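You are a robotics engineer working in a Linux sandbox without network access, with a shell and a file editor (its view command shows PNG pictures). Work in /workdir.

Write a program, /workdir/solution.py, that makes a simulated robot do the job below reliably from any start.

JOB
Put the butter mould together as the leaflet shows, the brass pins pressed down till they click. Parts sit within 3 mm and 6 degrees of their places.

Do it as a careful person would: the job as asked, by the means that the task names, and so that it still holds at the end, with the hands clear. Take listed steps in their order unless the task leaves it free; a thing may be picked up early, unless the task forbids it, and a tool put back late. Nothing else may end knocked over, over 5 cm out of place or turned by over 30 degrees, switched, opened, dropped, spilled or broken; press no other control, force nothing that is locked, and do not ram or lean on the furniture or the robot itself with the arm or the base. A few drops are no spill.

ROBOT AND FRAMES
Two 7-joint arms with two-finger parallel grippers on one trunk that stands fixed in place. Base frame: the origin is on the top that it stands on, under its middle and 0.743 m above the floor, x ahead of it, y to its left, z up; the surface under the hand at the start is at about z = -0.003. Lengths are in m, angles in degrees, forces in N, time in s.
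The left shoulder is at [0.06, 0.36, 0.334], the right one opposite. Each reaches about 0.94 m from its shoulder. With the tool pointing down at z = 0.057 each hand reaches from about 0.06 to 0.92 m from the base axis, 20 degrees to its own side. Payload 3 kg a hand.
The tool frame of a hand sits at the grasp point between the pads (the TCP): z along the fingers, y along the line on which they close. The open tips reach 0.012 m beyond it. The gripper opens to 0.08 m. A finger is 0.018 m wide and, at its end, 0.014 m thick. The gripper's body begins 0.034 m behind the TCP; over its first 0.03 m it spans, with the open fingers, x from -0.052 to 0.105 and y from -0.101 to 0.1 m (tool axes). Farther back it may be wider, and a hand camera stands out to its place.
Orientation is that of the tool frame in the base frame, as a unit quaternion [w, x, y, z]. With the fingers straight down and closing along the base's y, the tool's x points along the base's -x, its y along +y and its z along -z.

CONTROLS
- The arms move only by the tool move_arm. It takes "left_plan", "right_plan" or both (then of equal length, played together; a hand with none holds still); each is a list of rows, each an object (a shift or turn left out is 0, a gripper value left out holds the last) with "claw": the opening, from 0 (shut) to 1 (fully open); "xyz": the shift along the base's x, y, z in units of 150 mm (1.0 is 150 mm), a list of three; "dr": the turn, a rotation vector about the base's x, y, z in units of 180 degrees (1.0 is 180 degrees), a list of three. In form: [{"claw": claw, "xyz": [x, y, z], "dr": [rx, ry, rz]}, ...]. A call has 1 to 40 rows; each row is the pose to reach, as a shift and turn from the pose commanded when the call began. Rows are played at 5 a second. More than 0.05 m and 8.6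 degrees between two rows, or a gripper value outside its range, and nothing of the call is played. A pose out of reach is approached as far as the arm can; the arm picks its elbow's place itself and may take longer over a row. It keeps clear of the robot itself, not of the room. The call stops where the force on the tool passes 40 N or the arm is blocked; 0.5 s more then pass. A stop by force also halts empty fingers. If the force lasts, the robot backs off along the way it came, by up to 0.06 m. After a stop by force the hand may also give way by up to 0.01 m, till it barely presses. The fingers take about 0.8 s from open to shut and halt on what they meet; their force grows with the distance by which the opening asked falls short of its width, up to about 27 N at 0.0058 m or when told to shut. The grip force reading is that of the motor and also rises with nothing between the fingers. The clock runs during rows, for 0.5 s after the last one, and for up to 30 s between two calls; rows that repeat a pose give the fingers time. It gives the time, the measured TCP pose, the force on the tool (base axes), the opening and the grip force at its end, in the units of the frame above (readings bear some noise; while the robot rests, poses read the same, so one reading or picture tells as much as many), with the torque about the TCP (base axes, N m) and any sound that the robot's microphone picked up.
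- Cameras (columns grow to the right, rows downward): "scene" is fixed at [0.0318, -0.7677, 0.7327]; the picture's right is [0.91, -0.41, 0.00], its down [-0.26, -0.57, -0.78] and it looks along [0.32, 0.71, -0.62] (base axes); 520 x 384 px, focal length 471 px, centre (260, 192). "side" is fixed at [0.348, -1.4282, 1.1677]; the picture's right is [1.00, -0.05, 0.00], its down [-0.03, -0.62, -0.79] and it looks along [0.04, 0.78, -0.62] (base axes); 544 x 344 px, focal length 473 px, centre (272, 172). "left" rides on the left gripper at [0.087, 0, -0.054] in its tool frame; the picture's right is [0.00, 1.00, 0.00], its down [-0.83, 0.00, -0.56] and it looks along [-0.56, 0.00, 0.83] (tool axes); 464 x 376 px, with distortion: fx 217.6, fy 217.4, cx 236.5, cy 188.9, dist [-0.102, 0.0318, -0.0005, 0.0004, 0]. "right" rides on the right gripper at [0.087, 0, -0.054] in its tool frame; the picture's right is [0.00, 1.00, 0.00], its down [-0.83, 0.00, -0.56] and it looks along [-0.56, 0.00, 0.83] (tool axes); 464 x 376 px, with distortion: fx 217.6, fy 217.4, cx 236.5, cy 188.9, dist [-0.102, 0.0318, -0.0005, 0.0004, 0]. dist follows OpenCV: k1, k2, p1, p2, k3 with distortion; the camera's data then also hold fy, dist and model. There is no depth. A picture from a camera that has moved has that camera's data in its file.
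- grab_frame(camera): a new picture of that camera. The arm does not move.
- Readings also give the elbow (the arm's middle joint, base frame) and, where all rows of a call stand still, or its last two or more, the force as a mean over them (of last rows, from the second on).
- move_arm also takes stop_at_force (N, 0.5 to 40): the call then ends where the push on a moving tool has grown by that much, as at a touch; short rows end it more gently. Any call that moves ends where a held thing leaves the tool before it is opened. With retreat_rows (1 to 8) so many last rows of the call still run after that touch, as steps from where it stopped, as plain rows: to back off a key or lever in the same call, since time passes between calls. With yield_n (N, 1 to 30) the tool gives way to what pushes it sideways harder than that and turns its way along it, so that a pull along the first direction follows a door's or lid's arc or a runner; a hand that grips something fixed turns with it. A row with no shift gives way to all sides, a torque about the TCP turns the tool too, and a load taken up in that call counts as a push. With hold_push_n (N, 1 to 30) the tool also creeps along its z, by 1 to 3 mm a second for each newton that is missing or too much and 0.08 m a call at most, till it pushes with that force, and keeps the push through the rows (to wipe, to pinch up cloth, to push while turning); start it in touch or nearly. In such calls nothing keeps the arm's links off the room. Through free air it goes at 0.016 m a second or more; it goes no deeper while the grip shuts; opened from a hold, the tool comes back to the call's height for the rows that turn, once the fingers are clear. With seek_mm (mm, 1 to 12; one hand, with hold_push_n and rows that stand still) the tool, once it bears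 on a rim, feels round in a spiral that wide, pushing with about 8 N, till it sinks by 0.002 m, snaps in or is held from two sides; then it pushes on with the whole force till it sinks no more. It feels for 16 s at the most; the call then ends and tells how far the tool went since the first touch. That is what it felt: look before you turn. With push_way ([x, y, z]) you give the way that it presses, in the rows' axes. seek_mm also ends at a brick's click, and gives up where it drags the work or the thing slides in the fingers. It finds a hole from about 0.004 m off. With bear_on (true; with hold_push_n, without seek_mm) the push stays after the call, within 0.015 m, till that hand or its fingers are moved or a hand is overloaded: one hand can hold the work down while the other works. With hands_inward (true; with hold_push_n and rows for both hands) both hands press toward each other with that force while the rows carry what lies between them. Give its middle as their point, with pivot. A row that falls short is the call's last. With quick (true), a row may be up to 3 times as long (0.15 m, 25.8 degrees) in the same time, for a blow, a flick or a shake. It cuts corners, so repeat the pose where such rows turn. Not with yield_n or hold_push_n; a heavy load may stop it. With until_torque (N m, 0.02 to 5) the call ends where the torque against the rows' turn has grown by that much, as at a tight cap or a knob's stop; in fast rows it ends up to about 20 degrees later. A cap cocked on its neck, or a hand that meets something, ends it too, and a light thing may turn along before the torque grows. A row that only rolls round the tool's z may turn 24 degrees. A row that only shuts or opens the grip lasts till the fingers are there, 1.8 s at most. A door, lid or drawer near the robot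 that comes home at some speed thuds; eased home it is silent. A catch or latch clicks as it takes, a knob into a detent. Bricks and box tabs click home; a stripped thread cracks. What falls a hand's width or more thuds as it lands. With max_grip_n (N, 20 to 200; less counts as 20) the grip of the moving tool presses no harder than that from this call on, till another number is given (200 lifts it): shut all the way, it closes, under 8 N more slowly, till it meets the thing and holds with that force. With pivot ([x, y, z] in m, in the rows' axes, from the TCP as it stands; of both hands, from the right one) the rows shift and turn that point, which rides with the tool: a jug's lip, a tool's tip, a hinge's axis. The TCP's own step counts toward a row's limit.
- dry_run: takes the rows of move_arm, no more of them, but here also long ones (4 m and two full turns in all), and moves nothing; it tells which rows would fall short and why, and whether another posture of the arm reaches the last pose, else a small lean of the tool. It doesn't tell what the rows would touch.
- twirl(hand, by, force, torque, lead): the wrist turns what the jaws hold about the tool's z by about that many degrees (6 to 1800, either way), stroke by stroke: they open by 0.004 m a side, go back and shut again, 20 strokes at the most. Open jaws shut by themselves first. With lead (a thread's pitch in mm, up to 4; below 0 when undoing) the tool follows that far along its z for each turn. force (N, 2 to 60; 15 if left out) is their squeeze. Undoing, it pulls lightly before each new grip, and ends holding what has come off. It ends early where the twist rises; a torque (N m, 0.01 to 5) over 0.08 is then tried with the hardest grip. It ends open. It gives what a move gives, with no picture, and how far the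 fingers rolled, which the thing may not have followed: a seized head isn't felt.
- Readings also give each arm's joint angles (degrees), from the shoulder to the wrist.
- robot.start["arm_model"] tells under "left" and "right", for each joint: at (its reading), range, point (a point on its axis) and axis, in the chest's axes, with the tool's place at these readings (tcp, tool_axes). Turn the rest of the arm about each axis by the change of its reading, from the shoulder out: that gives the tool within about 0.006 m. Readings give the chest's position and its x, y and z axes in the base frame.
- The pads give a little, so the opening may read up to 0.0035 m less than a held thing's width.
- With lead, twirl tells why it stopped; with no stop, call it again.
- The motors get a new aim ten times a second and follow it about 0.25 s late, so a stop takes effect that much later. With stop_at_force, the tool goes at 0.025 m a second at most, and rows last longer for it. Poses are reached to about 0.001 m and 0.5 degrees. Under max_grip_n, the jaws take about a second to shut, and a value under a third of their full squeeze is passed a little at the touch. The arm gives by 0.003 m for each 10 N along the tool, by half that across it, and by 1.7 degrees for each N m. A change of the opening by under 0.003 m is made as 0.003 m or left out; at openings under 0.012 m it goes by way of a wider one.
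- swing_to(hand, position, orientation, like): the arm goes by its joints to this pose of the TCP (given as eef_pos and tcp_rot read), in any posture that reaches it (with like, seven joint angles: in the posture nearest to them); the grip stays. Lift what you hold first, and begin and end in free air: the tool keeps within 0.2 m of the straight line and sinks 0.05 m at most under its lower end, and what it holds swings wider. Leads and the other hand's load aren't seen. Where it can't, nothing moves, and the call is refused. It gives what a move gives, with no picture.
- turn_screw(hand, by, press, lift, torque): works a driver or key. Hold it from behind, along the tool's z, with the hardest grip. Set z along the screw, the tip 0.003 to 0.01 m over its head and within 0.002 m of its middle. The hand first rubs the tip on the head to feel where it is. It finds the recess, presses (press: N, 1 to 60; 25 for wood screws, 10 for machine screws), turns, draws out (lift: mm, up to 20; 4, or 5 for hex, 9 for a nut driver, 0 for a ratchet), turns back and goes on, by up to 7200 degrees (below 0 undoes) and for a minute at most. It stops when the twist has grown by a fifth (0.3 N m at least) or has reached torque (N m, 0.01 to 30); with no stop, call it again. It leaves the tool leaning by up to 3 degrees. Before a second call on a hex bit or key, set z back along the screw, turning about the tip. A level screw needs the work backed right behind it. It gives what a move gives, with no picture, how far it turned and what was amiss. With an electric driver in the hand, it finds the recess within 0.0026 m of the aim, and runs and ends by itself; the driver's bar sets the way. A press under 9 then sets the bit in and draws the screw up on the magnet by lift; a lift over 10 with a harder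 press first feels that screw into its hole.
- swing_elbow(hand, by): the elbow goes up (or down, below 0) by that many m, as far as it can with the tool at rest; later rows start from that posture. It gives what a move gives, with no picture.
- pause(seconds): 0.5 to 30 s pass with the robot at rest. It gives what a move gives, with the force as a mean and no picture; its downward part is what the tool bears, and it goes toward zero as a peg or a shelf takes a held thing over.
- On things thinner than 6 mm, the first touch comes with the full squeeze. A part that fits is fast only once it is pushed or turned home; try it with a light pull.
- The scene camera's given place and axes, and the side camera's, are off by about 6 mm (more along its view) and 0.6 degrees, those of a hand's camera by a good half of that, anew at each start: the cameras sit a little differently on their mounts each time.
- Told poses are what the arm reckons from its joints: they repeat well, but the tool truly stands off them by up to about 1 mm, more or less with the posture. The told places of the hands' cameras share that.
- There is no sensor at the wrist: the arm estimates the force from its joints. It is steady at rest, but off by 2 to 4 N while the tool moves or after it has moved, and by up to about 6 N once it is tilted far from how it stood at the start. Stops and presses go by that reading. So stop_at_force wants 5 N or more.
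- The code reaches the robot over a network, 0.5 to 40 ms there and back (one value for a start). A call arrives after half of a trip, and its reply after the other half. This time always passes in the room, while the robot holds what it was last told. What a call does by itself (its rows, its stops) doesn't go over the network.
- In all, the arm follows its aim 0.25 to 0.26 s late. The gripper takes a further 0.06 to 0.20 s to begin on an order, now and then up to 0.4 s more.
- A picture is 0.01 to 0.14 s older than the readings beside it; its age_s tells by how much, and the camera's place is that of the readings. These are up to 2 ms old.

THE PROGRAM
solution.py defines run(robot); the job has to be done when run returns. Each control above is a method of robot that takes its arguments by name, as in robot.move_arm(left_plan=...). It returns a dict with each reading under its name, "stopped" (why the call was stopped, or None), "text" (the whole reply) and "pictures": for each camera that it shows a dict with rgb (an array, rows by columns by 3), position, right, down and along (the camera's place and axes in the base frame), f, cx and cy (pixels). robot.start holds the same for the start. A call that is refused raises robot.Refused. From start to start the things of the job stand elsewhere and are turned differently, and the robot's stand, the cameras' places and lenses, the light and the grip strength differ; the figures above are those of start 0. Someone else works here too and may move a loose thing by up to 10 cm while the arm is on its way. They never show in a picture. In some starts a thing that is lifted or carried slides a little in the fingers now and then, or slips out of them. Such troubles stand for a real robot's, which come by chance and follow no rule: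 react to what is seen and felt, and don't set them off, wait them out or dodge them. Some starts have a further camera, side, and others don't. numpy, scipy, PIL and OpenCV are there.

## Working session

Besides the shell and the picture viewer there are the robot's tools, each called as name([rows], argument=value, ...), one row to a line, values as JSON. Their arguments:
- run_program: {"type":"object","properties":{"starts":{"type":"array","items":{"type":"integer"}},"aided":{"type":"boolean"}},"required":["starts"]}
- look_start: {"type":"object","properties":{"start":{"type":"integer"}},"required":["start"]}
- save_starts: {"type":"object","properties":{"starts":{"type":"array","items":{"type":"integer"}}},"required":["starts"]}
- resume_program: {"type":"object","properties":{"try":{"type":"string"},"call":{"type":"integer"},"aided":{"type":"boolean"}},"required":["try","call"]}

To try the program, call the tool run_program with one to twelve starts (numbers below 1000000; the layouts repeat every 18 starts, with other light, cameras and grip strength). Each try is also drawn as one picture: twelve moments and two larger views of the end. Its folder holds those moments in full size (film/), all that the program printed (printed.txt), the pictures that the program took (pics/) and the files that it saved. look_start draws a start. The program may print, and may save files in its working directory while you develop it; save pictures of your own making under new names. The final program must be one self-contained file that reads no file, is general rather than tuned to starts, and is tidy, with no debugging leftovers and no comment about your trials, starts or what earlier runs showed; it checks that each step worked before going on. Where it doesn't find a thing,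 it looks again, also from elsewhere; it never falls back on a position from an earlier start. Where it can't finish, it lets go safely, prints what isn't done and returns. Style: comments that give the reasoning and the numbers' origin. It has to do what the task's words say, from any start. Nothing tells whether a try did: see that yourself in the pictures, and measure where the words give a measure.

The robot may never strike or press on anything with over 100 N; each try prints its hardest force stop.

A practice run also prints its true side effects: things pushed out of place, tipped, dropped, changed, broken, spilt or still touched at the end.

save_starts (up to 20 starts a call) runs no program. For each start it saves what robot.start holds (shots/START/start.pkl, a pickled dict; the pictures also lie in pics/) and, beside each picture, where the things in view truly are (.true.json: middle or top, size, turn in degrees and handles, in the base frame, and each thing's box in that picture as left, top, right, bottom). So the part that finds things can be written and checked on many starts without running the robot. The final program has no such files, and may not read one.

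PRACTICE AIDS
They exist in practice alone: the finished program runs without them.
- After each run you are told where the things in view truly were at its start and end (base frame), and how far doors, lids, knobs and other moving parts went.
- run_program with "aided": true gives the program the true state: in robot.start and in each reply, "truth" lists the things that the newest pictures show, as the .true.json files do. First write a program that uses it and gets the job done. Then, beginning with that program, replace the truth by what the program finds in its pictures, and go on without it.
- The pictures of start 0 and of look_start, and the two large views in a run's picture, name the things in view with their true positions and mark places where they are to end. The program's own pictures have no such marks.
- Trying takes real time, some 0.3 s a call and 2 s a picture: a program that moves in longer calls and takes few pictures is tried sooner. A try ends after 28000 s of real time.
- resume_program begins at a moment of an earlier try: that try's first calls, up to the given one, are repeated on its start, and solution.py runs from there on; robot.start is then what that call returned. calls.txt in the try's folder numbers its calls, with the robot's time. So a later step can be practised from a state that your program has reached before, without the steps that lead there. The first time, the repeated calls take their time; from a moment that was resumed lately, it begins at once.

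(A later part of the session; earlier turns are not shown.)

```bash
cd /workdir && cat src/c_vision.py
```

```text
# ---------------------------------------------------------------------------
# Seeing
# ---------------------------------------------------------------------------

def play(shift_mm, turn_degrees):
    """How far a pose may be off (one sigma) along and about the x, y and z of what carries it."""
    return np.r_[np.broadcast_to(shift_mm, 3) * MM, np.radians(np.broadcast_to(turn_degrees, 3))]


LYING = play((30, 30, 0.5), (0.15, 0.15, 20))  # free on the table; the rest is the arm's own error
SLOTTED = play((1, 1, 0.1), (0.15, 0.15, 1.5))  # it stands on its slot's floor
# A held part, in level axes with y across the pads. These centre it, but it may sink or pivot between them.
HELD = play((0.3, 0.3, 8), 0.3)
PIVOTED = play((0.6, 0.3, 8), (0.5, 5, 0.5))
SLID = play((8, 0.3, 8), (0.5, 10, 0.5))
ASTRAY = play(10, 10)
SEEN, GOOD, SURE = 0.45, 0.55, 0.75  # values of Scene.match: a right pose gives 0.55 to 0.95


class Frame:
    """A pose that pictures can correct: its `rest` pose on the parent, and an offset from that.

    The offset goes along and about the axes of a hinge; by default the parent's, at the rest position.
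    """

    def __init__(self, parent, rest, freedom):
        self.put(parent, rest, freedom)

    def put(self, parent, rest, freedom, hinge=None):
        self.parent, self.rest, self.freedom, self.own_hinge, self.offset = parent, rest, freedom, hinge, np.zeros(6)

    def hand_to(self, parent, freedom):
        self.put(parent, inv(parent.T) @ self.T, freedom)

    @property
    def carrier(self):
        return self.parent.T if self.parent else pose()

    @property
    def hinge(self):
        return pose(self.rest[:3, 3]) if self.own_hinge is None else self.own_hinge

    @property
    def local(self):
        return self.hinge @ from_vector(self.offset) @ inv(self.hinge) @ self.rest

    @property
    def T(self):
        return self.carrier @ self.local

    def rides_on(self, other):
        return self is other or (isinstance(self.parent, Frame) and self.parent.rides_on(other))


class Thing(Frame):
    def __init__(self, shape, parent, rest, freedom):
        super().__init__(parent, rest, freedom)
        self.shape, self.home = shape, rest

    @property
    def boxes(self):
        return moved(self.T, self.shape.boxes)

    @property
    def middle(self):
        return apply(self.T, self.shape.middle)


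def gap_to(things, points):
    """How far each point lies outside all the things."""
    return np.min([thing.shape.outside(apply(inv(thing.T), points)) for thing in things] + [np.ones(len(points))], 0)


def sample(image, pixels, how=cv2.INTER_LINEAR):
    return cv2.remap(image, pixels.astype(np.float32), None, how)


Edges = namedtuple("Edges", "points slopes misses weights colours")


class View(Frame):
    """A hand camera's picture. Its own offset is the error of the arm's told pose."""

    def __init__(self, picture, mount, robot_boxes):
        axes = Rotation.from_matrix(np.c_[picture["right"], picture["down"], picture["along"]]).as_matrix()
        super().__init__(None, pose(picture["position"], axes), play(0.4, 0.09))
        self.mount, self.lens = mount, np.array(picture["dist"], float)
        self.focal, self.centre = np.array([picture["f"], picture["fy"]]), np.array([picture["cx"], picture["cy"]])
        self.image = cv2.GaussianBlur(picture["rgb"].astype(np.float32), (0, 0), 0.6)
        height, width = self.image.shape[:2]
        coarse = np.dstack(np.meshgrid(np.arange(0.5, width, 2), np.arange(0.5, height, 2)))
        self.rays = self.rays_of(coarse).T.astype(np.float32)
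        self.free_depth = np.pad(self.depth_of(robot_boxes)[4:-4, 4:-4], 4)

        # Colours are taken relative to the table's grey: the darker of the nearly neutral pixels.
        logs = np.log(cv2.GaussianBlur(self.image, (0, 0), 0.8) + 10)
        neutral = logs[self.free_depth > 8]
        warmth = neutral[:, 0] - neutral[:, 2]
        neutral = neutral[warmth < np.percentile(warmth, 5) + 0.2]
        grey = np.median(neutral[neutral[:, 1] <= np.percentile(neutral[:, 1], 60)], 0)
        red, green, blue = cv2.split(logs - grey)
        warmth = red - blue  # table within 0.08, walls and leaflet 0.1, drainers 0.25, wood and brass more
        wood = np.clip((warmth - 0.11) / 0.1, 0, 1)
        reddish = np.clip(((red - green) / np.maximum(warmth, 0.01) - 0.33) / 0.08, 0, 1)  # pale 0.32, red 0.42
        # For each colour, from 1 where a pixel has it to 0 where it shows the table.
        self.evidence = {"yellow": wood * (1 - 0.25 * reddish), "red": wood * (0.6 + 0.4 * reddish),
                         "brass": np.clip((green - blue - 0.3) / 0.2, 0, 1),  # wood 0.2 to 0.5, brass 0.45 to 1
                         "light": np.clip((warmth + 0.12 * green - 0.08) / 0.06, 0, 1)}
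        self.gold = np.clip(150 * (green - blue), 0, 255)  # brass mirrors light and dark, but keeps this hue

    @property
    def T(self):
        return self.rest @ from_vector(self.mount.offset + self.offset)

    def project(self, points):
        """Pixel indices and depths. The told centre counts from a pixel's corner, hence the half."""
        x, y, depth = np.moveaxis(apply(inv(self.T), points), -1, 0)
        x, y = (np.where(depth > 0.01, np.clip(c / np.maximum(depth, 0.01), -3, 3), 3) for c in (x, y))
        k1, k2, p1, p2, k3 = self.lens
        r = x * x + y * y
        gain = 1 + r * (k1 + r * (k2 + r * k3)) + 2 * (p1 * y + p2 * x)
        return np.stack([x * gain + p2 * r, y * gain + p1 * r], -1) * self.focal + self.centre - 0.5, depth

    def rays_of(self, pixels):
        """The points at unit depth that these pixels show, in the camera's axes."""
        bent = ((pixels + 0.5 - self.centre) / self.focal).reshape(-1, 1, 2)
        return np.c_[cv2.undistortPoints(bent, np.eye(3), self.lens)[:, 0], np.ones(len(bent))]

    def depth_of(self, boxes):
        """The depth at which each pixel's ray meets one of the boxes; 9 m where it meets none."""
        depth = np.full(self.rays.shape[1], 9, np.float32)
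        for T, size in zip((inv(boxes.T) @ self.T).astype(np.float32), boxes.size.astype(np.float32)):
            slowness = 1 / (T[:3, :3] @ self.rays + 1e-12)
            middle, half = -T[:3, 3:] * slowness, (size[:3, None] + size[3]) * abs(slowness)
            enters, leaves = (middle - half).max(0), (middle + half).min(0)
            depth = np.where((0 < enters) & (enters < leaves), np.minimum(depth, enters), depth)
        return depth.reshape(len(self.image) // 2, -1).repeat(2, 0).repeat(2, 1)

    def behind(self, points, things):
        """Which points the things hide."""
        hidden, eye = np.zeros(len(points), bool), self.T[:3, 3]
        for thing in things:
            back = inv(thing.T)
            hidden |= thing.shape.hides(apply(back, eye), apply(back, points))
        return hidden

    def edges(self, thing, things, reach):
        """Look for the thing's edges within `reach` pixels of where its model puts them.

        For each model point: how many pixels outward the edge lies (miss), how clear it is
        (weight), by how many pixels a shift of the point would move it (slope), and whether
        the colours on its two sides are the expected ones.
        """
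        T, eye = thing.T, self.T[:3, 3]
        points, along, outward = thing.shape.outline(apply(inv(T), eye), 3 / self.focal[0])
        points = apply(T, points)
        pixels, depth = self.project(points)
        column, row = np.clip(pixels + 0.5, 0, np.array(self.free_depth.shape[::-1]) - 1).astype(int).T
        seen = depth.clip(MM) < self.free_depth[row, column]
        if seen.any():
            nearer = points + (eye - points) * 2 * MM / depth[:, None]  # an edge that rests on something shows
            seen &= ~self.behind(nearer, [other for other in things if other is not thing])
        if not seen.any():
            return Edges(points[seen], points[seen], *np.zeros((3, 0)))
        points, pixels = points[seen], pixels[seen]
        motion = (self.project(points[:, None] + 1e-5 * np.eye(3))[0] - pixels[:, None]) / 1e-5
        tangent = np.einsum("nij,ni->nj", motion, along[seen] @ T[:3, :3].T)
        tangent /= norm(tangent, axis=1, keepdims=True)
        normal = tangent[:, ::-1] * (1, -1)
        normal *= np.where(np.einsum("nij,ni,nj->n", motion, outward[seen] @ T[:3, :3].T, normal) < 0, -1, 1)[:, None]
        slopes = np.einsum("nij,nj->ni", motion, normal)

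        def across(steps, aside=0):
            return (pixels + aside * tangent)[:, None] + steps[:, None] * normal[:, None]

        steps = np.arange(-reach - 1, reach + 1.1, 0.5)
        image = np.dstack([self.gold, self.image[..., 2]]) if thing.shape is PIN else self.image
        profile = sum(sample(image, across(steps, k), cv2.INTER_CUBIC) for k in (-1, 0, 1)) / 3
        change, steps = norm(profile[:, 2:] - profile[:, :-2], axis=2), steps[2:-2]
        peaks = (change[:, 1:-1] >= change[:, :-2]) & (change[:, 1:-1] > change[:, 2:])
        # Colour bleeds by about 2 pixels, so the outside is judged at 3.5.
        evidence = self.evidence[thing.shape.colour]
        if thing.shape is PIN:  # brass is yellower than whatever lies behind it
            inside, outside = (sample(self.gold, across(steps + k)) for k in (-2.5, 3.5))
            colours = sample(evidence, across(steps - 2.5)) * np.clip((inside - outside) / 20, 0, 1)
        else:  # wood has the table behind it, or the wood of a known thing; the leaflet has any colour
            beside = eye + 9 * (points + 3.5 * slopes / (slopes ** 2).sum(1, keepdims=True) - eye)
            backed, printed = (self.behind(beside, [other for other in things if (other.shape is LEAFLET) == k])[:, None]
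                               for k in (False, True))
            inside, outside = (sample(evidence, across(steps + k)) for k in (-1, 3.5))
            colours = inside * (1 - abs(np.minimum(2 * outside, 1) - backed) * (1 - 0.7 * printed))
        best = (peaks * change[:, 1:-1] * (0.1 + colours) * np.exp(-(steps / reach) ** 2)).argmax(1)
        rows = np.arange(len(points))
        before, peak, after = (change[rows, best + k] for k in range(3))
        misses = steps[best] + np.clip((before - after) / np.minimum(before - 2 * peak + after, -1e-6), -1, 1) / 4
        weights = np.clip((peak - 4) / 15, 0, 1) * peaks[rows, best]  # grain alone makes about 4 levels a pixel
        return Edges(points, slopes, misses, weights, colours[rows, best])

    def layer(self, image, points):
        return sample(image, self.project(points)[0])

    def lines(self):
        """The straight edges of wood that are over 12 pixels long, as the rays to their ends."""
        detector = cv2.createLineSegmentDetector(scale=1, quant=1)
        red = np.sqrt(self.image[..., 0] * 255)  # the root lightens the shadows
        found = [detector.detect(image.astype(np.uint8))[0] for image in (red, self.gold)] + [np.zeros(4)]
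        ends = np.concatenate([each.reshape(-1, 2, 2) for each in found if each is not None])
        wood = cv2.dilate(self.evidence["yellow"] * (self.free_depth > 8), np.ones((5, 5)))
        wanted = (norm(BOTH @ ends, axis=1) > 12) & (sample(wood, ends.mean(1)[None])[0] > 0.7)
        return unit(self.rays_of(ends) @ self.T[:3, :3].T).reshape(-1, 2, 3)[wanted]


def wires(views, centre, radius):
    """The straight edges in space, as pairs of ends, that at least three of the pictures agree on."""
    lines = [view.lines() for view in views]
    in_view = np.repeat(np.eye(len(views)), list(map(len, lines)), 0)
    rays, eyes = np.concatenate(lines), in_view @ [view.T[:3, 3] for view in views]
    normals = unit(np.cross(rays[:, 0], rays[:, 1]))  # each line spans a plane with its camera

    def support(ends, k):
        """The share of an edge's length that line k covers, fading out at 2 pixels (0.009 rad) beside it."""
        a, b = np.moveaxis(unit(ends - eyes[k, None]), 1, 0)
        off = abs(rays[k] @ unit(np.cross(a, b))[..., None]).max((1, 2), initial=0)
        at = ((rays[k] - a[:, None]) @ (b - a)[..., None])[..., 0] / (((b - a) ** 2).sum(1, keepdims=True) + 1e-12)
        return abs(at.clip(0, 1) @ BOTH) * np.clip(1.5 - off / 0.006, 0, 1)

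    def votes(shares):
        return np.minimum(shares @ in_view, 1).sum(-1)

    guesses, offsets = [], (eyes * normals).sum(1)
    for line, (eye, pair) in enumerate(zip(eyes, rays)):  # cut it with the planes of all other lines
        ends = eye + pair * ((offsets - normals @ eye)[:, None] / (normals @ pair.T + 1e-12))[..., None]
        k = np.flatnonzero((abs(normals @ normals[line]) < 0.97) & (norm(ends - centre, axis=2).max(1) < radius))
        ends = ends[k[support(ends[k], k) > 0.4]]
        if len(ends):
            shares = np.zeros((len(ends), len(rays)))
            guess, k = np.nonzero(abs(ends.mean(1) @ normals.T - offsets) < 4 * MM)
            shares[guess, k] = support(ends[guess], k)
            best = votes(shares).argmax()
            guesses.append(((votes(shares[best]) - 2) * norm(BOTH @ ends[best]) ** 0.5, line, shares[best], ends[best]))
    unused, found = np.ones(len(rays), bool), []
    for _, line, shares, ends in sorted(guesses, reverse=True):
        if unused[line] and votes(shares * unused) > 2.2:  # a line shows one edge only, which rules out most ghosts
            found.append(ends)
            unused &= shares == 0
    return found


def poses_on(shape, edges, count):
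    """Distinct poses at which a shape has an edge on one of these edges, and lies best on the others."""
    def dotted(lines, step):
        return np.vstack([np.linspace(a, b, 2 + int(norm(b - a) / step)) for a, b in lines])

    spins = np.array([turn("z", a) for a in range(0, 360, 8)])
    own = [(norm(b - a), inv(pointing(a, b))) for pair in shape.ends for a, b in (pair, pair[::-1])]
    poses = [pointing(a, b) @ spins @ back for pair in edges for a, b in (pair, pair[::-1])
             for length, back in own if length > 0.3 * shape.radius and -0.6 * length < norm(b - a) - length < 0.02]
    if not poses:
        return
    poses, tree, points = np.concatenate(poses), KDTree(dotted(shape.ends, MM)), dotted(edges, 0.015)
    gaps = tree.query((points - poses[:, None, :3, 3]) @ poses[:, :3, :3], distance_upper_bound=5 * MM)[0]
    scores = np.maximum(5 * MM - gaps, 0).sum(1)
    probes = np.c_[shape.grip, np.ones(8)].T
    places = poses @ probes
    for _ in range(count):
        best = poses[scores.argmax()]
        yield best
        for E in equal_turns(shape):
            scores[abs(places - best @ E @ probes).max((1, 2)) < 8 * MM] = -1


def pin_poses(views, centre, radius, count, free):
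    """Likely poses of pins: a head is a spot, and its shaft a line from there, that is yellowest in all pictures."""
    masks = [np.float32(view.free_depth > 8) for view in views]
    images = [np.dstack([cv2.GaussianBlur(view.gold, (0, 0), 2.5) * mask, mask]) for view, mask in zip(views, masks)]

    def yellowness(points):
< truncated lines 278-309 >
...for reach in reaches:
            rows = []
            for view, thing in itertools.product(views, moving):
                edges = view.edges(thing, self.things, reach)
                effect = np.zeros((len(edges.points), len(stiffness)))
                for k, frame in enumerate(free):
                    sign = thing.rides_on(frame) - (frame in (view, view.mount))
                    if sign:
                        T = frame.carrier @ frame.hinge @ pose(frame.offset[:3]) if sign > 0 else view.T
                        moments = np.cross(edges.points - T[:3, 3], edges.slopes)
                        effect[:, 6 * k:6 * k + 6] = sign * np.c_[edges.slopes @ T[:3, :3], moments @ T[:3, :3]]
                rows.append((effect, edges.misses, edges.weights * (0.2 + 0.8 * edges.colours)))
            effect, misses, weights = (np.concatenate(column) for column in zip(*rows))
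            offsets, step = np.concatenate([frame.offset for frame in free]), np.zeros(len(stiffness))
            for tolerance in reach / np.array([1, 2, 4, 5]):  # what stays far off is some other edge
                weighted = effect.T * weights / (1 + ((misses - effect @ step) / tolerance) ** 2)
                step = np.linalg.solve(weighted @ effect + np.diag(stiffness), weighted @ misses - anchor * offsets)
            for frame, offset in zip(free, (offsets + step).reshape(-1, 6)):
                frame.offset = offset

    def match(self, things, views, apart=()):
        """How well the pictures bear the models out (0 to 1), and on how many edge points.

        It is the share of points that have an edge within a pixel, between the right
        colours. Points on the things in `apart` are left out: such edges may be theirs.
        """
        good = []
        for view, thing in itertools.product(views, things):
            edges = view.edges(thing, self.things, 2)
            near = abs(edges.misses) < (1.5 if thing.shape is PIN else 1)  # hue is more blurred
            good.extend((near * np.minimum(3 * edges.weights, 1) * edges.colours)[gap_to(apart, edges.points) > 2 * MM])
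        return sum(good) / (len(good) + 5 * len(views)), len(good)

    def floor(self, centre, cells, cell):
        """A square grid on the table's plane, along its edges."""
        line = np.arange(-cells, cells + 1) * cell
        x, y, _ = apply(inv(self.table.T), centre)
        return apply(self.table.T, np.dstack(np.meshgrid(line + x, line + y, 0, indexing="ij")))

    def find_table(self, views):
        """Lay the table's rectangle over its colour, in a map of 1 cm cells round the robot."""
        floor = apply(pose((0, 0, self.table.T[2, 3])), np.dstack(np.mgrid[-150:151, -150:151, :1]) * 0.01)
        dark = np.zeros(floor.shape[:2], np.float32)
        for view in views:  # things can hide the table but not feign it, so seeing it counts double
            dark += view.layer((2 - 3 * view.evidence["light"]) * (view.free_depth > 8), floor)
        dark, best = dark.clip(-1, 1), []
        for yaw in np.arange(-90, 90, 0.5):
            turned_map = cv2.warpAffine(dark, cv2.getRotationMatrix2D((150, 150), -yaw, 1), dark.shape)
            fill = cv2.blur(turned_map, np.round(TABLE[::-1] / 0.01).astype(int))[150:]  # the robot is on its near half
            i, j = np.unravel_index(fill.argmax(), fill.shape)
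            best.append((fill.max(), turn("z", yaw) @ pose((i * 0.01, j * 0.01 - 1.5, 0))))
        fill, self.table.rest = max(best, key=lambda entry: entry[0])
        self.dark = dark  #DEV
        return fill

    def template(self, thing, cell):
        """Points on top of the group (weights adding up to 1) and in a ring round it (to -1).

        Rows are x, y from the thing, height over the table, weight.
        """
        origin = self.table.T @ pose((*thing.rest[:2, 3], 0))
        group = [(member.shape, inv(origin) @ member.T) for member in self.group(thing)]
        corners, rim = np.vstack([apply(T, shape.corners) for shape, T in group]), np.array([4.5, 4.5, 0]) * cell
        grid = np.stack(np.meshgrid(*map(np.arange, corners.min(0) - rim, corners.max(0) + rim, [cell] * 3)), -1)
        gaps = [shape.outside(apply(inv(T), grid.reshape(-1, 3))) for shape, T in group]
        solid = np.min(gaps, 0).reshape(grid.shape[:3]) < cell / 4
        top, covered = (solid * grid[..., 2]).max(2), solid.any(2).astype(np.uint8)
        ring = cv2.dilate(covered, np.ones((7, 7))) > cv2.dilate(covered, np.ones((3, 3)))
        rows = []
        for where, height, weight, count in ((covered > 0, top, 1, 120), (ring, 0 * top, -0.5, 70),
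                                             (ring, cv2.dilate(top, np.ones((7, 7))), -0.5, 70)):
            points = np.c_[grid[where][:, 0, :2], height[where]]
            points = points[np.random.default_rng(len(rows)).permutation(len(points))[:count]]
            rows.append(np.c_[points, np.full(len(points), weight / len(points))])
        return np.vstack(rows)

    def unexplained(self, view, known):
        """Mask of the pixels that look onto the table and show neither the robot nor a known thing."""
        top = Boxes(self.table.T[None], np.array([[*(TABLE / 2 - 0.02), MM, 0]]))
        mask = (view.free_depth > 8) & (view.depth_of(top) < 8)
        for thing in known:
            mask &= view.depth_of(grown(thing.boxes, 3 * MM)) > 8
        return mask.astype(np.float32)

    def candidates(self, thing, views, centre, radius, count):
        """Rest poses, level shifts and turns of its own, at which its colour fills its template best."""
        cell = 0.015 if thing.shape is LEAFLET else 0.005
        template = self.template(thing, cell)
        pad, half = int(norm(template[:, :2], axis=1).max() / cell) + 2, int(radius / cell)
        floor = self.floor(centre, half + pad, cell)
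        masks = [self.unexplained(view, [t for t in self.things if not t.rides_on(thing)]) for view in views]
        images = [np.dstack([(2 * view.evidence[thing.shape.colour] - 1) * mask, mask])
                  for view, mask in zip(views, masks)]
        levels, layers = np.round(template[:, 2] / (2 * cell)), {}
        for level in set(levels):
            total = sum(view.layer(image, floor + (0, 0, 2 * cell * level)) for view, image in zip(views, images))
            layers[level] = total[..., 0] / (total[..., 1] + 0.3)
        # Of turns that look the same, the smallest is taken. The leaflet faces the table's front.
        twofold = thing.T[2, 2] > 0.9 and len(equal_turns(thing.shape)) > 1
        widest = 30 if thing.shape is LEAFLET else 90 if twofold else 180
        yaws = np.arange(-widest, widest, min(widest / 10, 6))
        scores = np.zeros((len(yaws), 2 * half + 1, 2 * half + 1), np.float32)
        for score, yaw in zip(scores, yaws):
            cells = np.round(apply(turn("z", yaw), template[:, :3])[:, :2] / cell).astype(int) + pad
            for (i, j), level, weight in zip(cells, levels, template[:, 3].tolist()):
                score += weight * layers[level][i:i + len(score), j:j + len(score)]
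        found = []
        for _ in range(count):
            k, i, j = np.unravel_index(scores.argmax(), scores.shape)
            x, y, _ = apply(inv(self.table.T), floor[i + pad, j + pad])
            found.append(pose((x, y, thing.rest[2, 3]), (turn("z", yaws[k]) @ thing.rest)[:3, :3]))
            scores[np.arange(k - 4, k + 5) % len(yaws), max(i - 6, 0):i + 7, max(j - 6, 0):j + 7] = -9
        return found

    def overlaps(self, thing):
        others = [other.boxes for other in self.things if not other.rides_on(thing)]
        return bool(others) and clearance(moved(thing.T[None], thing.shape.boxes), joined(others))[0] < -8 * MM

    def best_of(self, thing, starts, views, reaches, count=1):
        """Fit from each (rest, offset) in the pictures that show most of it, and keep the best match."""
        results = []
        for thing.rest, thing.offset in starts:
            best = sorted(views, key=lambda view: -self.match([thing], [view])[1])[:count]
            self.adjust(best, [thing], reaches)
            possible = thing.parent is not self.table or not self.overlaps(thing)
            results.append((possible * self.match(self.group(thing), best)[0], thing.rest, thing.offset))
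        match, thing.rest, thing.offset = max(results, key=lambda result: result[0])
        self.results = results  #DEV
        return match

    def find(self, thing, views, centre, radius):
        """Put a thing that lies on the table where it matches best within the radius; returns that match."""
        thing.offset = np.zeros(6)
        starts = [(rest, thing.offset) for rest in self.candidates(thing, views, centre, radius, 8)]
        return self.best_of(thing, starts, views, (10, 7, 5, 3, 2))

    def guesses(self, thing, others, views, centre, radius):
        """Poses at which a thing may lie, each with its freedom: flat on the table or, for a part, any way at all."""
        def free(points):
            return np.minimum(gap_to(others, points), points[:, 2] - self.table.T[2, 3])

        shape = thing.shape
        yield thing.T, LYING  # it may only have been shoved
        for rest in [pose()] if shape.grip is None else resting_poses(shape):
            thing.put(self.table, rest, LYING)
            self.find(thing, views, centre, radius)
            yield thing.T, LYING
        if shape is PIN:
            yield from ((T, ASTRAY) for T in pin_poses(views, centre, radius, 8, free))
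        elif shape.grip is not None:
            strays = [ends for ends in wires(views, centre, radius) if free(np.linspace(*ends, 5)).clip(0).mean() > 2.5 * MM]
            yield from ((T, ASTRAY) for T in poses_on(shape, strays[:16], 40))

    def locate(self, thing, views, centre, radius):
        """Put a thing where it matches best within the radius, however it lies there; returns that match."""
        others, results = [other for other in self.things if not other.rides_on(thing)], []
        for T, freedom in self.guesses(thing, others, views, centre, radius):
            rest = inv(self.table.T) @ T
            thing.put(self.table, rest, freedom, pose(apply(rest, thing.shape.middle)))
            self.adjust(views, [thing], (6, 4, 3, 2))
            possible = (apply(thing.local, thing.shape.corners)[:, 2].min() > -5 * MM
                        and gap_to(others, thing.middle[None])[0] > 0)
            # A freer fit gains a little by chance.
            results.append((possible * self.match([thing], views, others)[0] - 0.04 * (freedom is ASTRAY), thing.T))
        match, T = max(results, key=lambda result: result[0])
        thing.put(self.table, inv(self.table.T) @ tidied(thing.shape, T), LYING)
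        self.check_grooves(thing, views)
        for other in others:  # what is stuck in a slot, or lies wholly on a drainer or the mould, goes with that
            gap = clearance(moved(T[None], thing.shape.boxes), joined([member.boxes for member in self.group(other)]))[0]
            if (other.shape is BASE or other.shape in RACKS) and gap < 3 * MM < apply(thing.local, thing.shape.corners)[:, 2].min():
                thing.hand_to(other, SLOTTED)
                break
        self.results = results  #DEV
        note('locate', thing, match, np.round(sorted(r[0] for r in results)[-4:], 2))  #DEV
        return match

    def check_grooves(self, side, views):
        """Turn a side's model round if the grooves show on its other face; its outline hardly tells.

        A groove is 30 % or more darker than the wood next to it, while the grain varies by 5 %.
        """
        if side.shape is not SIDE:
            return
        others, votes = [other for other in self.things if other is not side], 0
        for view, face, end in itertools.product(views, BOTH, BOTH):
            places = [(7, z, (0, face, 0)) for z in (12, 32, 52)] + [(4.5, 32 + 32 * up, (0, 0, up)) for up in BOTH]
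            for y, z, normal in places:
                line = apply(side.T, np.array([(end * x, face * y, z) for x in range(47, 75)]) * MM)
                pixels, depth = view.project(line)
                if (unit(view.T[:3, 3] - line[0]) @ side.T[:3, :3] @ normal > 0.3
                        and (sample(view.free_depth, pixels[None]) > depth).all()
                        and not view.behind(line, others).any()):
                    light = np.log(sample(view.image[..., 0], pixels[None])[0] + 10)
                    dip = min(light[:4].mean(), light[-4:].mean()) - light[7:-7].min()
                    votes += face * (np.clip(dip, 0, 0.3) - 0.15)
        note('grooves', votes)  #DEV
        if votes < -0.2:
            side.put(side.parent, side.local @ turn("z", 180), side.freedom)

    def track(self, thing, view):
        """Measure a thing on the table anew, searching the 10 cm it may have been moved. False if it is gone."""
        before, centre = (thing.rest, thing.offset), thing.middle
        if self.match(self.group(thing), [view])[1] < 30:
            note('unseen', thing)  #DEV
            return True  # its place does not show
        match = self.best_of(thing, [before], [view], (10, 7, 5, 3, 2))
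        if match < SURE or norm(thing.middle - centre) > 4 * MM:
            fitted = (thing.rest, thing.offset)
            if self.find(thing, [view], centre, 0.14) < match + 0.05:
                thing.rest, thing.offset = fitted
        match, count = self.match(self.group(thing), [view])
        note('track', thing, match, count)  #DEV
        if match < SEEN or count < 20:
            thing.rest, thing.offset = before
            return False
        return True

    def follow(self, part, views):
        """Measure a held part; returns the match.

        A single picture hardly shows depth, so there a freer fit counts only if it is clearly better.
        """
        level = Rotation.align_vectors([(0, 1, 0), part.parent.T[2, :3]], np.eye(3)[1:], [np.inf, 1])[0].as_matrix()
        part.put(part.parent, part.local, HELD, pose(axes=level))

        def fit(freedom, *starts):
            part.freedom = freedom
            starts = [(part.rest, play((x, 0, z), (0, pitch, 0))) for x, z, pitch in itertools.product(*starts)]
            return self.best_of(part, starts, views, (4, 3, 2) if freedom is HELD else (6, 4, 3, 2), 2), part.offset

        match, offset = fit(HELD, [0], (0, -4, -8, -13, 4), [0])
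        pivoted = fit(PIVOTED, [0], (0, offset[2] / MM), (0, -3, 3, -9, 9))
        note('held', len(views), part, pivoted[0], match, offset[2] * 1e3)  #DEV
        chance = 0.1 * (part.shape in (END, PIN) and len(views) == 1)  # those two are seen edge-on
        if pivoted[0] > match + chance:
            match, offset = pivoted
        if match < GOOD:
            slid = fit(SLID, (0, -8, 8), (0, -10, -20), (0, -15, 15, -30, 30))
            note('slid', part, slid[0])  #DEV
            if slid[0] > match + 0.2 / len(views):
                match, offset = slid
        part.offset = offset
        return match
```

```bash
cd /workdir && cp -r src src_v5 && cat dev/r7.py && cd dev && python r7.py 2>&1 | cut -c1-170 | head -50; cat sim.py
```

```text
from lib import *
import glob,re
def pairs(A,B):
    d=np.array([clearance(Boxes(B.T[:,None],B.size[:1]*0),some(A,a,a+1),.3)*0+[clearance(moved(pose()[None],some(A,a,a+1)),some(B,b,b+1),.2)[0] for b in range(len(B.size))] for a in range(len(A.size))])
    return [(*divmod(int(k),d.shape[1]),round(d.flat[k]*1e3)) for k in np.argsort(d,None)[:3]]
for run in sorted(glob.glob('/workdir/runs/0[12]*')):
    run=run.split('/')[-1]
    try:L=pickle.load(open(f'/workdir/runs/{run}/log.pkl','rb'))
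    except:continue
    if 'arm_model' not in L[0][2]:continue
    rd=dict(L[0][2]);arms={h:Arm(None,h,rd) for h in('left','right')};last=None;best=(1,)
    for i,(n,k,o) in enumerate(L):
        rd.update(o)
        if n not in('move_arm','swing_to') or 'refused' in o:continue
        h=k.get('hand') or('left' if 'left_plan' in k else 'right');a=arms[h];b=arms['left' if h=='right' else 'right']
        m=re.search(r'would meet ([a-z\' ]+)',o['text']);B=joined([b.boxes,b.chain.foot])
        if m:
            if last is None or differs(last,a.T,.02,10):print(run,i,h,m[1],pairs(a.boxes,B),np.degrees(a.joints).round().astype(int),np.degrees(b.joints[:2]).round())
            last=a.T
        else:
            d=clearance(moved(pose()[None],a.boxes),B)[0]
            if d<best[0]:best=(d,i,a.boxes,B)
    if best[0]<.025:print('   ok',run,best[1],pairs(*best[2:]))
   ok 010_start0 299 [(16, 1, 19), (16, 2, 29), (15, 1, 33)]
011_start1 179 right the robot's body [(16, 0, 26), (15, 0, 28), (16, 3, 31)] [ 29  48  52 104 -31  56  72] [-10. -38.]
   ok 011_start1 258 [(1, 19, 15), (1, 18, 18), (3, 16, 21)]
011_start6 185 left the other arm [(19, 1, -5), (18, 1, 0), (19, 2, 5)] [  61   18   16  130  -14    6 -175] [-48.  -2.]
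   ok 011_start6 172 [(19, 1, -5), (18, 1, 1), (19, 2, 5)]
   ok 013_start11 185 [(8, 1, 12), (8, 2, 22), (7, 1, 25)]
   ok 013_start16 123 [(1, 16, 12), (3, 16, 17), (3, 15, 33)]
   ok 013_start25 477 [(7, 1, 14), (7, 2, 24), (7, 0, 42)]
   ok 013_start6 408 [(18, 1, 10), (18, 2, 14), (19, 1, 16)]
   ok 013_start8 215 [(7, 1, 21), (7, 2, 31), (16, 2, 56)]
015_start14 144 left the other arm [(7, 4, 8), (16, 1, 21), (16, 2, 26)] [  64   38   13   86  -10   57 -123] [-135.  -18.]
015_start14 408 left the other arm [(16, 1, 8), (16, 2, 18), (15, 1, 27)] [ 74  23   5 105   5  51 -87] [-125.   -2.]
   ok 015_start14 418 [(1, 16, 6), (2, 16, 16), (1, 15, 24)]
   ok 015_start23 487 [(8, 1, 17), (8, 3, 27), (8, 4, 70)]
   ok 015_start9 61 [(7, 1, 14), (7, 4, 20), (7, 0, 20)]
   ok 017_start10 400 [(8, 4, 16), (17, 1, 16), (17, 3, 26)]
017_start14 391 left the other arm [(17, 1, 9), (7, 4, 16), (17, 2, 17)] [ 76  22   3 106   8  50 -71] [-107.  -18.]
   ok 017_start14 390 [(17, 1, 10), (7, 4, 16), (17, 2, 17)]
   ok 017_start3 392 [(17, 1, 19), (7, 4, 22), (17, 3, 29)]
   ok 018_start16 75 [(1, 16, 7), (3, 16, 15), (3, 15, 32)]
   ok 019_start0 351 [(7, 1, 21), (7, 2, 31), (6, 1, 90)]
019_start1 250 left the other arm [(16, 1, 9), (16, 2, 17), (15, 2, 36)] [  57   17   17  120   -7   45 -158] [-58. -25.]
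   ok 019_start1 241 [(1, 7, 20), (2, 7, 30), (1, 6, 81)]
   ok 019_start13 288 [(8, 4, 18), (7, 4, 18), (8, 1, 42)]
   ok 019_start25 412 [(7, 1, 25), (7, 0, 37), (7, 4, 37)]
020_start6 961 left the other arm [(17, 1, 10), (17, 2, 16), (16, 1, 20)] [ 61  17  21 118   3  40 -46] [-90. -20.]
   ok 020_start6 960 [(17, 1, 11), (17, 2, 17), (16, 1, 22)]
   ok 020_start9 933 [(8, 1, 17), (17, 1, 18), (16, 1, 22)]
   ok 021_start12 625 [(7, 1, 25), (7, 0, 32), (7, 4, 33)]
021_start16 493 right the other arm [(17, 1, 16), (17, 3, 26), (7, 4, 27)] [ 57  29  20  92 -11  61 -55] [-88. -18.]
021_start16 509 right the other arm [(16, 1, 4), (7, 4, 9), (15, 1, 13)] [ 59  29  18  92 -10  60  10] [-135.  -18.]
021_start16 516 left the other arm [(4, 8, 11), (4, 7, 15), (4, 16, 22)] [-164  -23   33  106   12   94  -11] [59. 29.]
   ok 021_start16 508 [(16, 1, 7), (7, 4, 11), (15, 1, 17)]
   ok 021_start17 411 [(19, 1, 19), (16, 1, 27), (19, 3, 29)]
from lib import *
import lib,copy
ST=pickle.load(open('/workdir/shots/0/start.pkl','rb'));ST.pop('pictures')
class Kin(Fake):
    def swing_to(s,hand,position,orientation,like):
        s.n+=1;return {hand+'_eef_pos':position,hand+'_tcp_rot':orientation,hand+'_joint angles':like,'stopped':None}
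def layout(i,k):
    tp=tposes(TR[i]);lf=lambda tp:[T for s,T in tp if s is LEAFLET][0];D=lf(tposes(TR[k]))@inv(lf(tp));tp=[(s,D@T) for s,T in tp]
    if sum(s is YOKE for s,T in tp)<2 or not any(s is BLOCK for s,T in tp):print('missing',i)
    if not any(s is LONG_DRAINER for s,T in tp):
        a,b=[T for s,T in tp if s is SIDE];tp.append((LONG_DRAINER,pose((a+b)[:3,3]/2-(0,0,.008),a[:3,:3])@turn('z',90)))
    if not any(s is SHORT_DRAINER for s,T in tp):
        a=np.mean([T[:3,3] for s,T in tp if s is END],0);b=np.mean([T[:3,3] for s,T in tp if s is PIN],0);c=a+(b-a)*4/9;c[2]=a[2]-.016
        tp.append((SHORT_DRAINER,pose(c)@turn('z',np.degrees(np.arctan2(*(b-a)[1::-1]))-90)))
    r=Kin(ST);r.n=0;j=Job(r);sc=j.scene;sc.table.rest=lf(tp)@pose((-.305,.005,0));j.room=ROOM
    sc.table.rest[2,3]=[T for s,T in tp if s is BASE][0][2,3]
    for s,T in tp:
        if s in(SIDE,END,PIN):continue
        t=Thing(s,sc.table,inv(sc.table.T)@T,LYING);sc.things+=[t]+[Thing(p,t,sl,SLOTTED) for p,sl in RACKS.get(s,())]
        t.home=t.local
        if s is BASE:j.base=t
    feet=joined([some(STAND,0,1)]+[grown(a.chain.foot,.005) for a in j.arms])
    if i!=k and min(clearance(moved(t.T[None],t.shape.boxes),feet)[0] for t in sc.things)<0:return None
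    for a in j.arms:a.swing(a.chain.best(np.array([a.out(-20*np.sign(a.chain.shoulder[1]),.4,.45)@DOWN]))[0][0],hand_boxes(0),STAND)
    return j
def play_through(j):
    line=''
    for shape,seats in STEPS:
        seats=list(seats);line+=' '+shape.name.split()[-1][:2]+':';n=0
        while seats:
            parts=[t for t in j.scene.things if t.shape is shape and t not in j.seated];n+=1
            if not parts:break
            try:
                if n>6:raise Setback
                c=j.plan(parts,seats)
            except Setback as e:
                tools,w,_,_=grasps(shape);ok=lambda T,p:''.join(a.hand[0] for a in j.arms if np.isfinite(j.reach(a,p,T,tools,w)[0].min()))
                line+='XXX(%s>%s) '%([ok(p.T,p) for p in parts],[ok(j.base.T@s,parts[0]) for s in seats]);parts[0].put(j.base,seats.pop(0),SLOTTED);j.seated.append(parts[0]);continue
            if isinstance(c,Nudge):
                line+='N';c.part.put(j.scene.table,inv(j.scene.table.T)@pose(c.shift)@c.part.T,LYING);continue
            if isinstance(c,Drag):
                sup=c.part.parent;d=to_vector(inv(sup.local)@c.spot)*U;sup.put(j.scene.table,c.spot,LYING)
                line+='[%s %s%.0f %s %.0f/%.0f]'%(sup.shape.name[:2],c.arm.hand[0],c.cost,c.part.shape.name[:2],norm(d[:2]),d[5]);continue
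            line+='%s%.0f'%(c.arm.hand[0],c.cost)
            try:j.travel(c.arm,c.start)
            except Setback as e:line+='!T'+str(e)[-8:]
            c.part.put(c.arm,inv(c.grasp),HELD);c.arm.readings[c.arm.hand+'_gripper_width']=c.width
            try:j.travel(c.arm,c.end)
            except Setback as e:line+='!P'+str(e)[-8:]
            c.part.put(c.support,c.spot,SLOTTED)
            if c.support is j.base:j.seated.append(c.part);seats=[s for s in seats if norm((s-c.spot)[:3,3])>.01];line+=' '
            else:line+='>'
    return line
if __name__=='__main__':
    keys=list(TR);par=int(sys.argv[1])
    pairs=[(i,i) for i in keys] if len(sys.argv)<3 else [tuple(np.random.default_rng(n).choice(keys,2,replace=False)) for n in range(int(sys.argv[2]))]
    for i,k in pairs[par::2]:
        j=layout(i,k);t0=time.time()
        if j:print('%2d/%2d'%(i,k),play_through(j),'sw',j.robot.n,'%.0fs'%(time.time()-t0),flush=True)
```

```bash
cd /workdir && grep -n -E "REFUSED|SETBACK|would meet" runs/021_start16/notes.txt | cut -c1-260 | head -30
```

```text
81:93> SETBACK dev drop
359:378> SETBACK dev drop
463:461> SETBACK the left arm did not get the brass pin into its place
488:485> REFUSED swing_to it found no way there; nothing moved
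496:  #493 move r 762.80 [252.3 295.9 251.8] [57 29 20 92 -11 61 -55] [0.8 -0.9 0.9] 33.30  right hand out of reach, approached as far as the arm can: row 3 (row 3: the arm would meet the other arm; short by 0.014 m and 2.0 degrees) | head pan, tilt: [29.3, 64
497:493> SETBACK the right arm did not get through
499:495> REFUSED swing_to it found no way there; nothing moved
500:  #496 move r 764.60 [252.5 295.7 251.9] [57 29 20 92 -11 61 -55] [0.8 -0.5 0.2] 33.30  right hand out of reach, approached as far as the arm can: row 1 (row 1: the arm would meet the other arm; short by 0.002 m and 3.0 degrees) | head pan, tilt: [29.3, 64
501:  #497 move r 765.30 [251.7 295.1 251.7] [57 29 20 92 -11 60 -56] [1.1 0.3 1.1] 33.30  right hand out of reach, approached as far as the arm can: row 1 (row 1: the arm would meet the other arm; short by 0.002 m and 5.0 degrees) | head pan, tilt: [29.3, 64.
502:  #498 move r 766.00 [251.7 295.1 251.7] [57 29 20 92 -11 60 -56] [0.9 0.1 1.3] 33.30  right hand out of reach, approached as far as the arm can: row 1 (row 1: the arm would meet the other arm; short by 0.002 m and 6.0 degrees) | head pan, tilt: [29.3, 64.
503:  #499 move r 766.80 [251.6 295.1 251.7] [57 29 20 92 -11 60 -56] [1.1 0.3 1.2] 33.30  right hand out of reach, approached as far as the arm can: row 1 (row 1: the arm would meet the other arm; short by 0.002 m and 5.0 degrees) | head pan, tilt: [29.3, 64.
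504:  #500 move r 767.50 [251.7 295.1 251.7] [57 29 20 92 -11 60 -56] [0.9 0.3 1.2] 33.30  right hand out of reach, approached as far as the arm can: row 1 (row 1: the arm would meet the other arm; short by 0.002 m and 5.0 degrees) | head pan, tilt: [29.3, 64.
505:  #501 move r 768.20 [251.7 295.1 251.7] [57 29 20 92 -11 60 -56] [1.1 0.3 1.3] 33.30  right hand out of reach, approached as far as the arm can: row 1 (row 1: the arm would meet the other arm; short by 0.002 m and 6.0 degrees) | head pan, tilt: [29.3, 64.
506:501> SETBACK the right arm did not get through
508:503> REFUSED swing_to it found no way there; nothing moved
514:  #509 move r 776.80 [244.8 297.9 245.5] [59 29 18 92 -10 60 10] [0.8 0.6 -0.1] 33.30  right hand out of reach, approached as far as the arm can: row 2 (row 2: the arm would meet the other arm; short by 0.001 m and 5.0 degrees) | head pan, tilt: [29.3, 64.
515:  #510 move r 777.50 [245 297.9 245.5] [59 29 18 92 -10 60 10] [0.9 0.8 -0.3] 33.30  right hand out of reach, approached as far as the arm can: row 1 (row 1: the arm would meet the other arm; short by 0.0 m and 6.0 degrees) | head pan, tilt: [29.3, 64.1] 
516:  #511 move r 778.20 [245 297.9 245.5] [59 29 18 92 -10 60 10] [1 0.6 -0.2] 33.30  right hand out of reach, approached as far as the arm can: row 1 (row 1: the arm would meet the other arm; short by 0.001 m and 6.0 degrees) | head pan, tilt: [29.3, 64.1] 
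517:  #512 move r 778.90 [245 297.9 245.5] [59 29 18 92 -10 60 10] [0.9 0.7 -0.1] 33.30  right hand out of reach, approached as far as the arm can: row 1 (row 1: the arm would meet the other arm; short by 0.001 m and 6.0 degrees) | head pan, tilt: [29.3, 64.1]
518:  #513 move r 779.70 [245 297.9 245.5] [59 29 18 92 -10 60 10] [0.8 0.7 -0.1] 33.30  right hand out of reach, approached as far as the arm can: row 1 (row 1: the arm would meet the other arm; short by 0.001 m and 6.0 degrees) | head pan, tilt: [29.3, 64.1]
519:513> SETBACK the right arm did not get through
520:514> REFUSED swing_to it found no way there; nothing moved
522:  #516 move l 784.20 [-169.5 744.4 550] [-164 -23 33 106 12 94 -11] [-1.9 -1 0.2] 34.60  left hand out of reach, approached as far as the arm can: row 2 (row 2: the arm would meet the other arm; short by 0.025 m and 3.0 degrees) | head pan, tilt: [29.3, 64
523:  #517 move l 784.90 [-169.8 744.3 550] [-164 -23 33 106 12 94 -11] [-1.8 -0.9 0] 34.60  left hand out of reach, approached as far as the arm can: row 1 (row 1: the arm would meet the other arm; short by 0.028 m and 4.0 degrees) | head pan, tilt: [29.3, 64
524:  #518 move l 785.60 [-169.8 744.3 550] [-164 -23 33 106 12 94 -11] [-1.8 -1 0.2] 34.60  left hand out of reach, approached as far as the arm can: row 1 (row 1: the arm would meet the other arm; short by 0.029 m and 4.0 degrees) | head pan, tilt: [29.3, 64
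525:  #519 move l 786.40 [-169.8 744.3 550] [-164 -23 33 106 12 94 -11] [-1.8 -0.8 0.2] 34.60  left hand out of reach, approached as far as the arm can: row 1 (row 1: the arm would meet the other arm; short by 0.028 m and 4.0 degrees) | head pan, tilt: [29.3, 
526:519> SETBACK the left arm did not get through
527:520> REFUSED swing_to it found no way there; nothing moved
528:  #521 move l 787.40 [-169.8 744.3 550] [-164 -23 33 106 12 94 -11] [-1.9 -0.8 0.2] 34.60  left hand out of reach, approached as far as the arm can: row 1 (row 1: the arm would meet the other arm; short by 0.023 m and 3.0 degrees) | head pan, tilt: [29.3, 
529:  #522 move l 788.10 [-169.8 744.3 550] [-164 -23 33 106 12 94 -11] [-1.9 -0.9 0.2] 34.60  left hand out of reach, approached as far as the arm can: row 1 (row 1: the arm would meet the other arm; short by 0.027 m and 4.0 degrees) | head pan, tilt: [29.3, 
```

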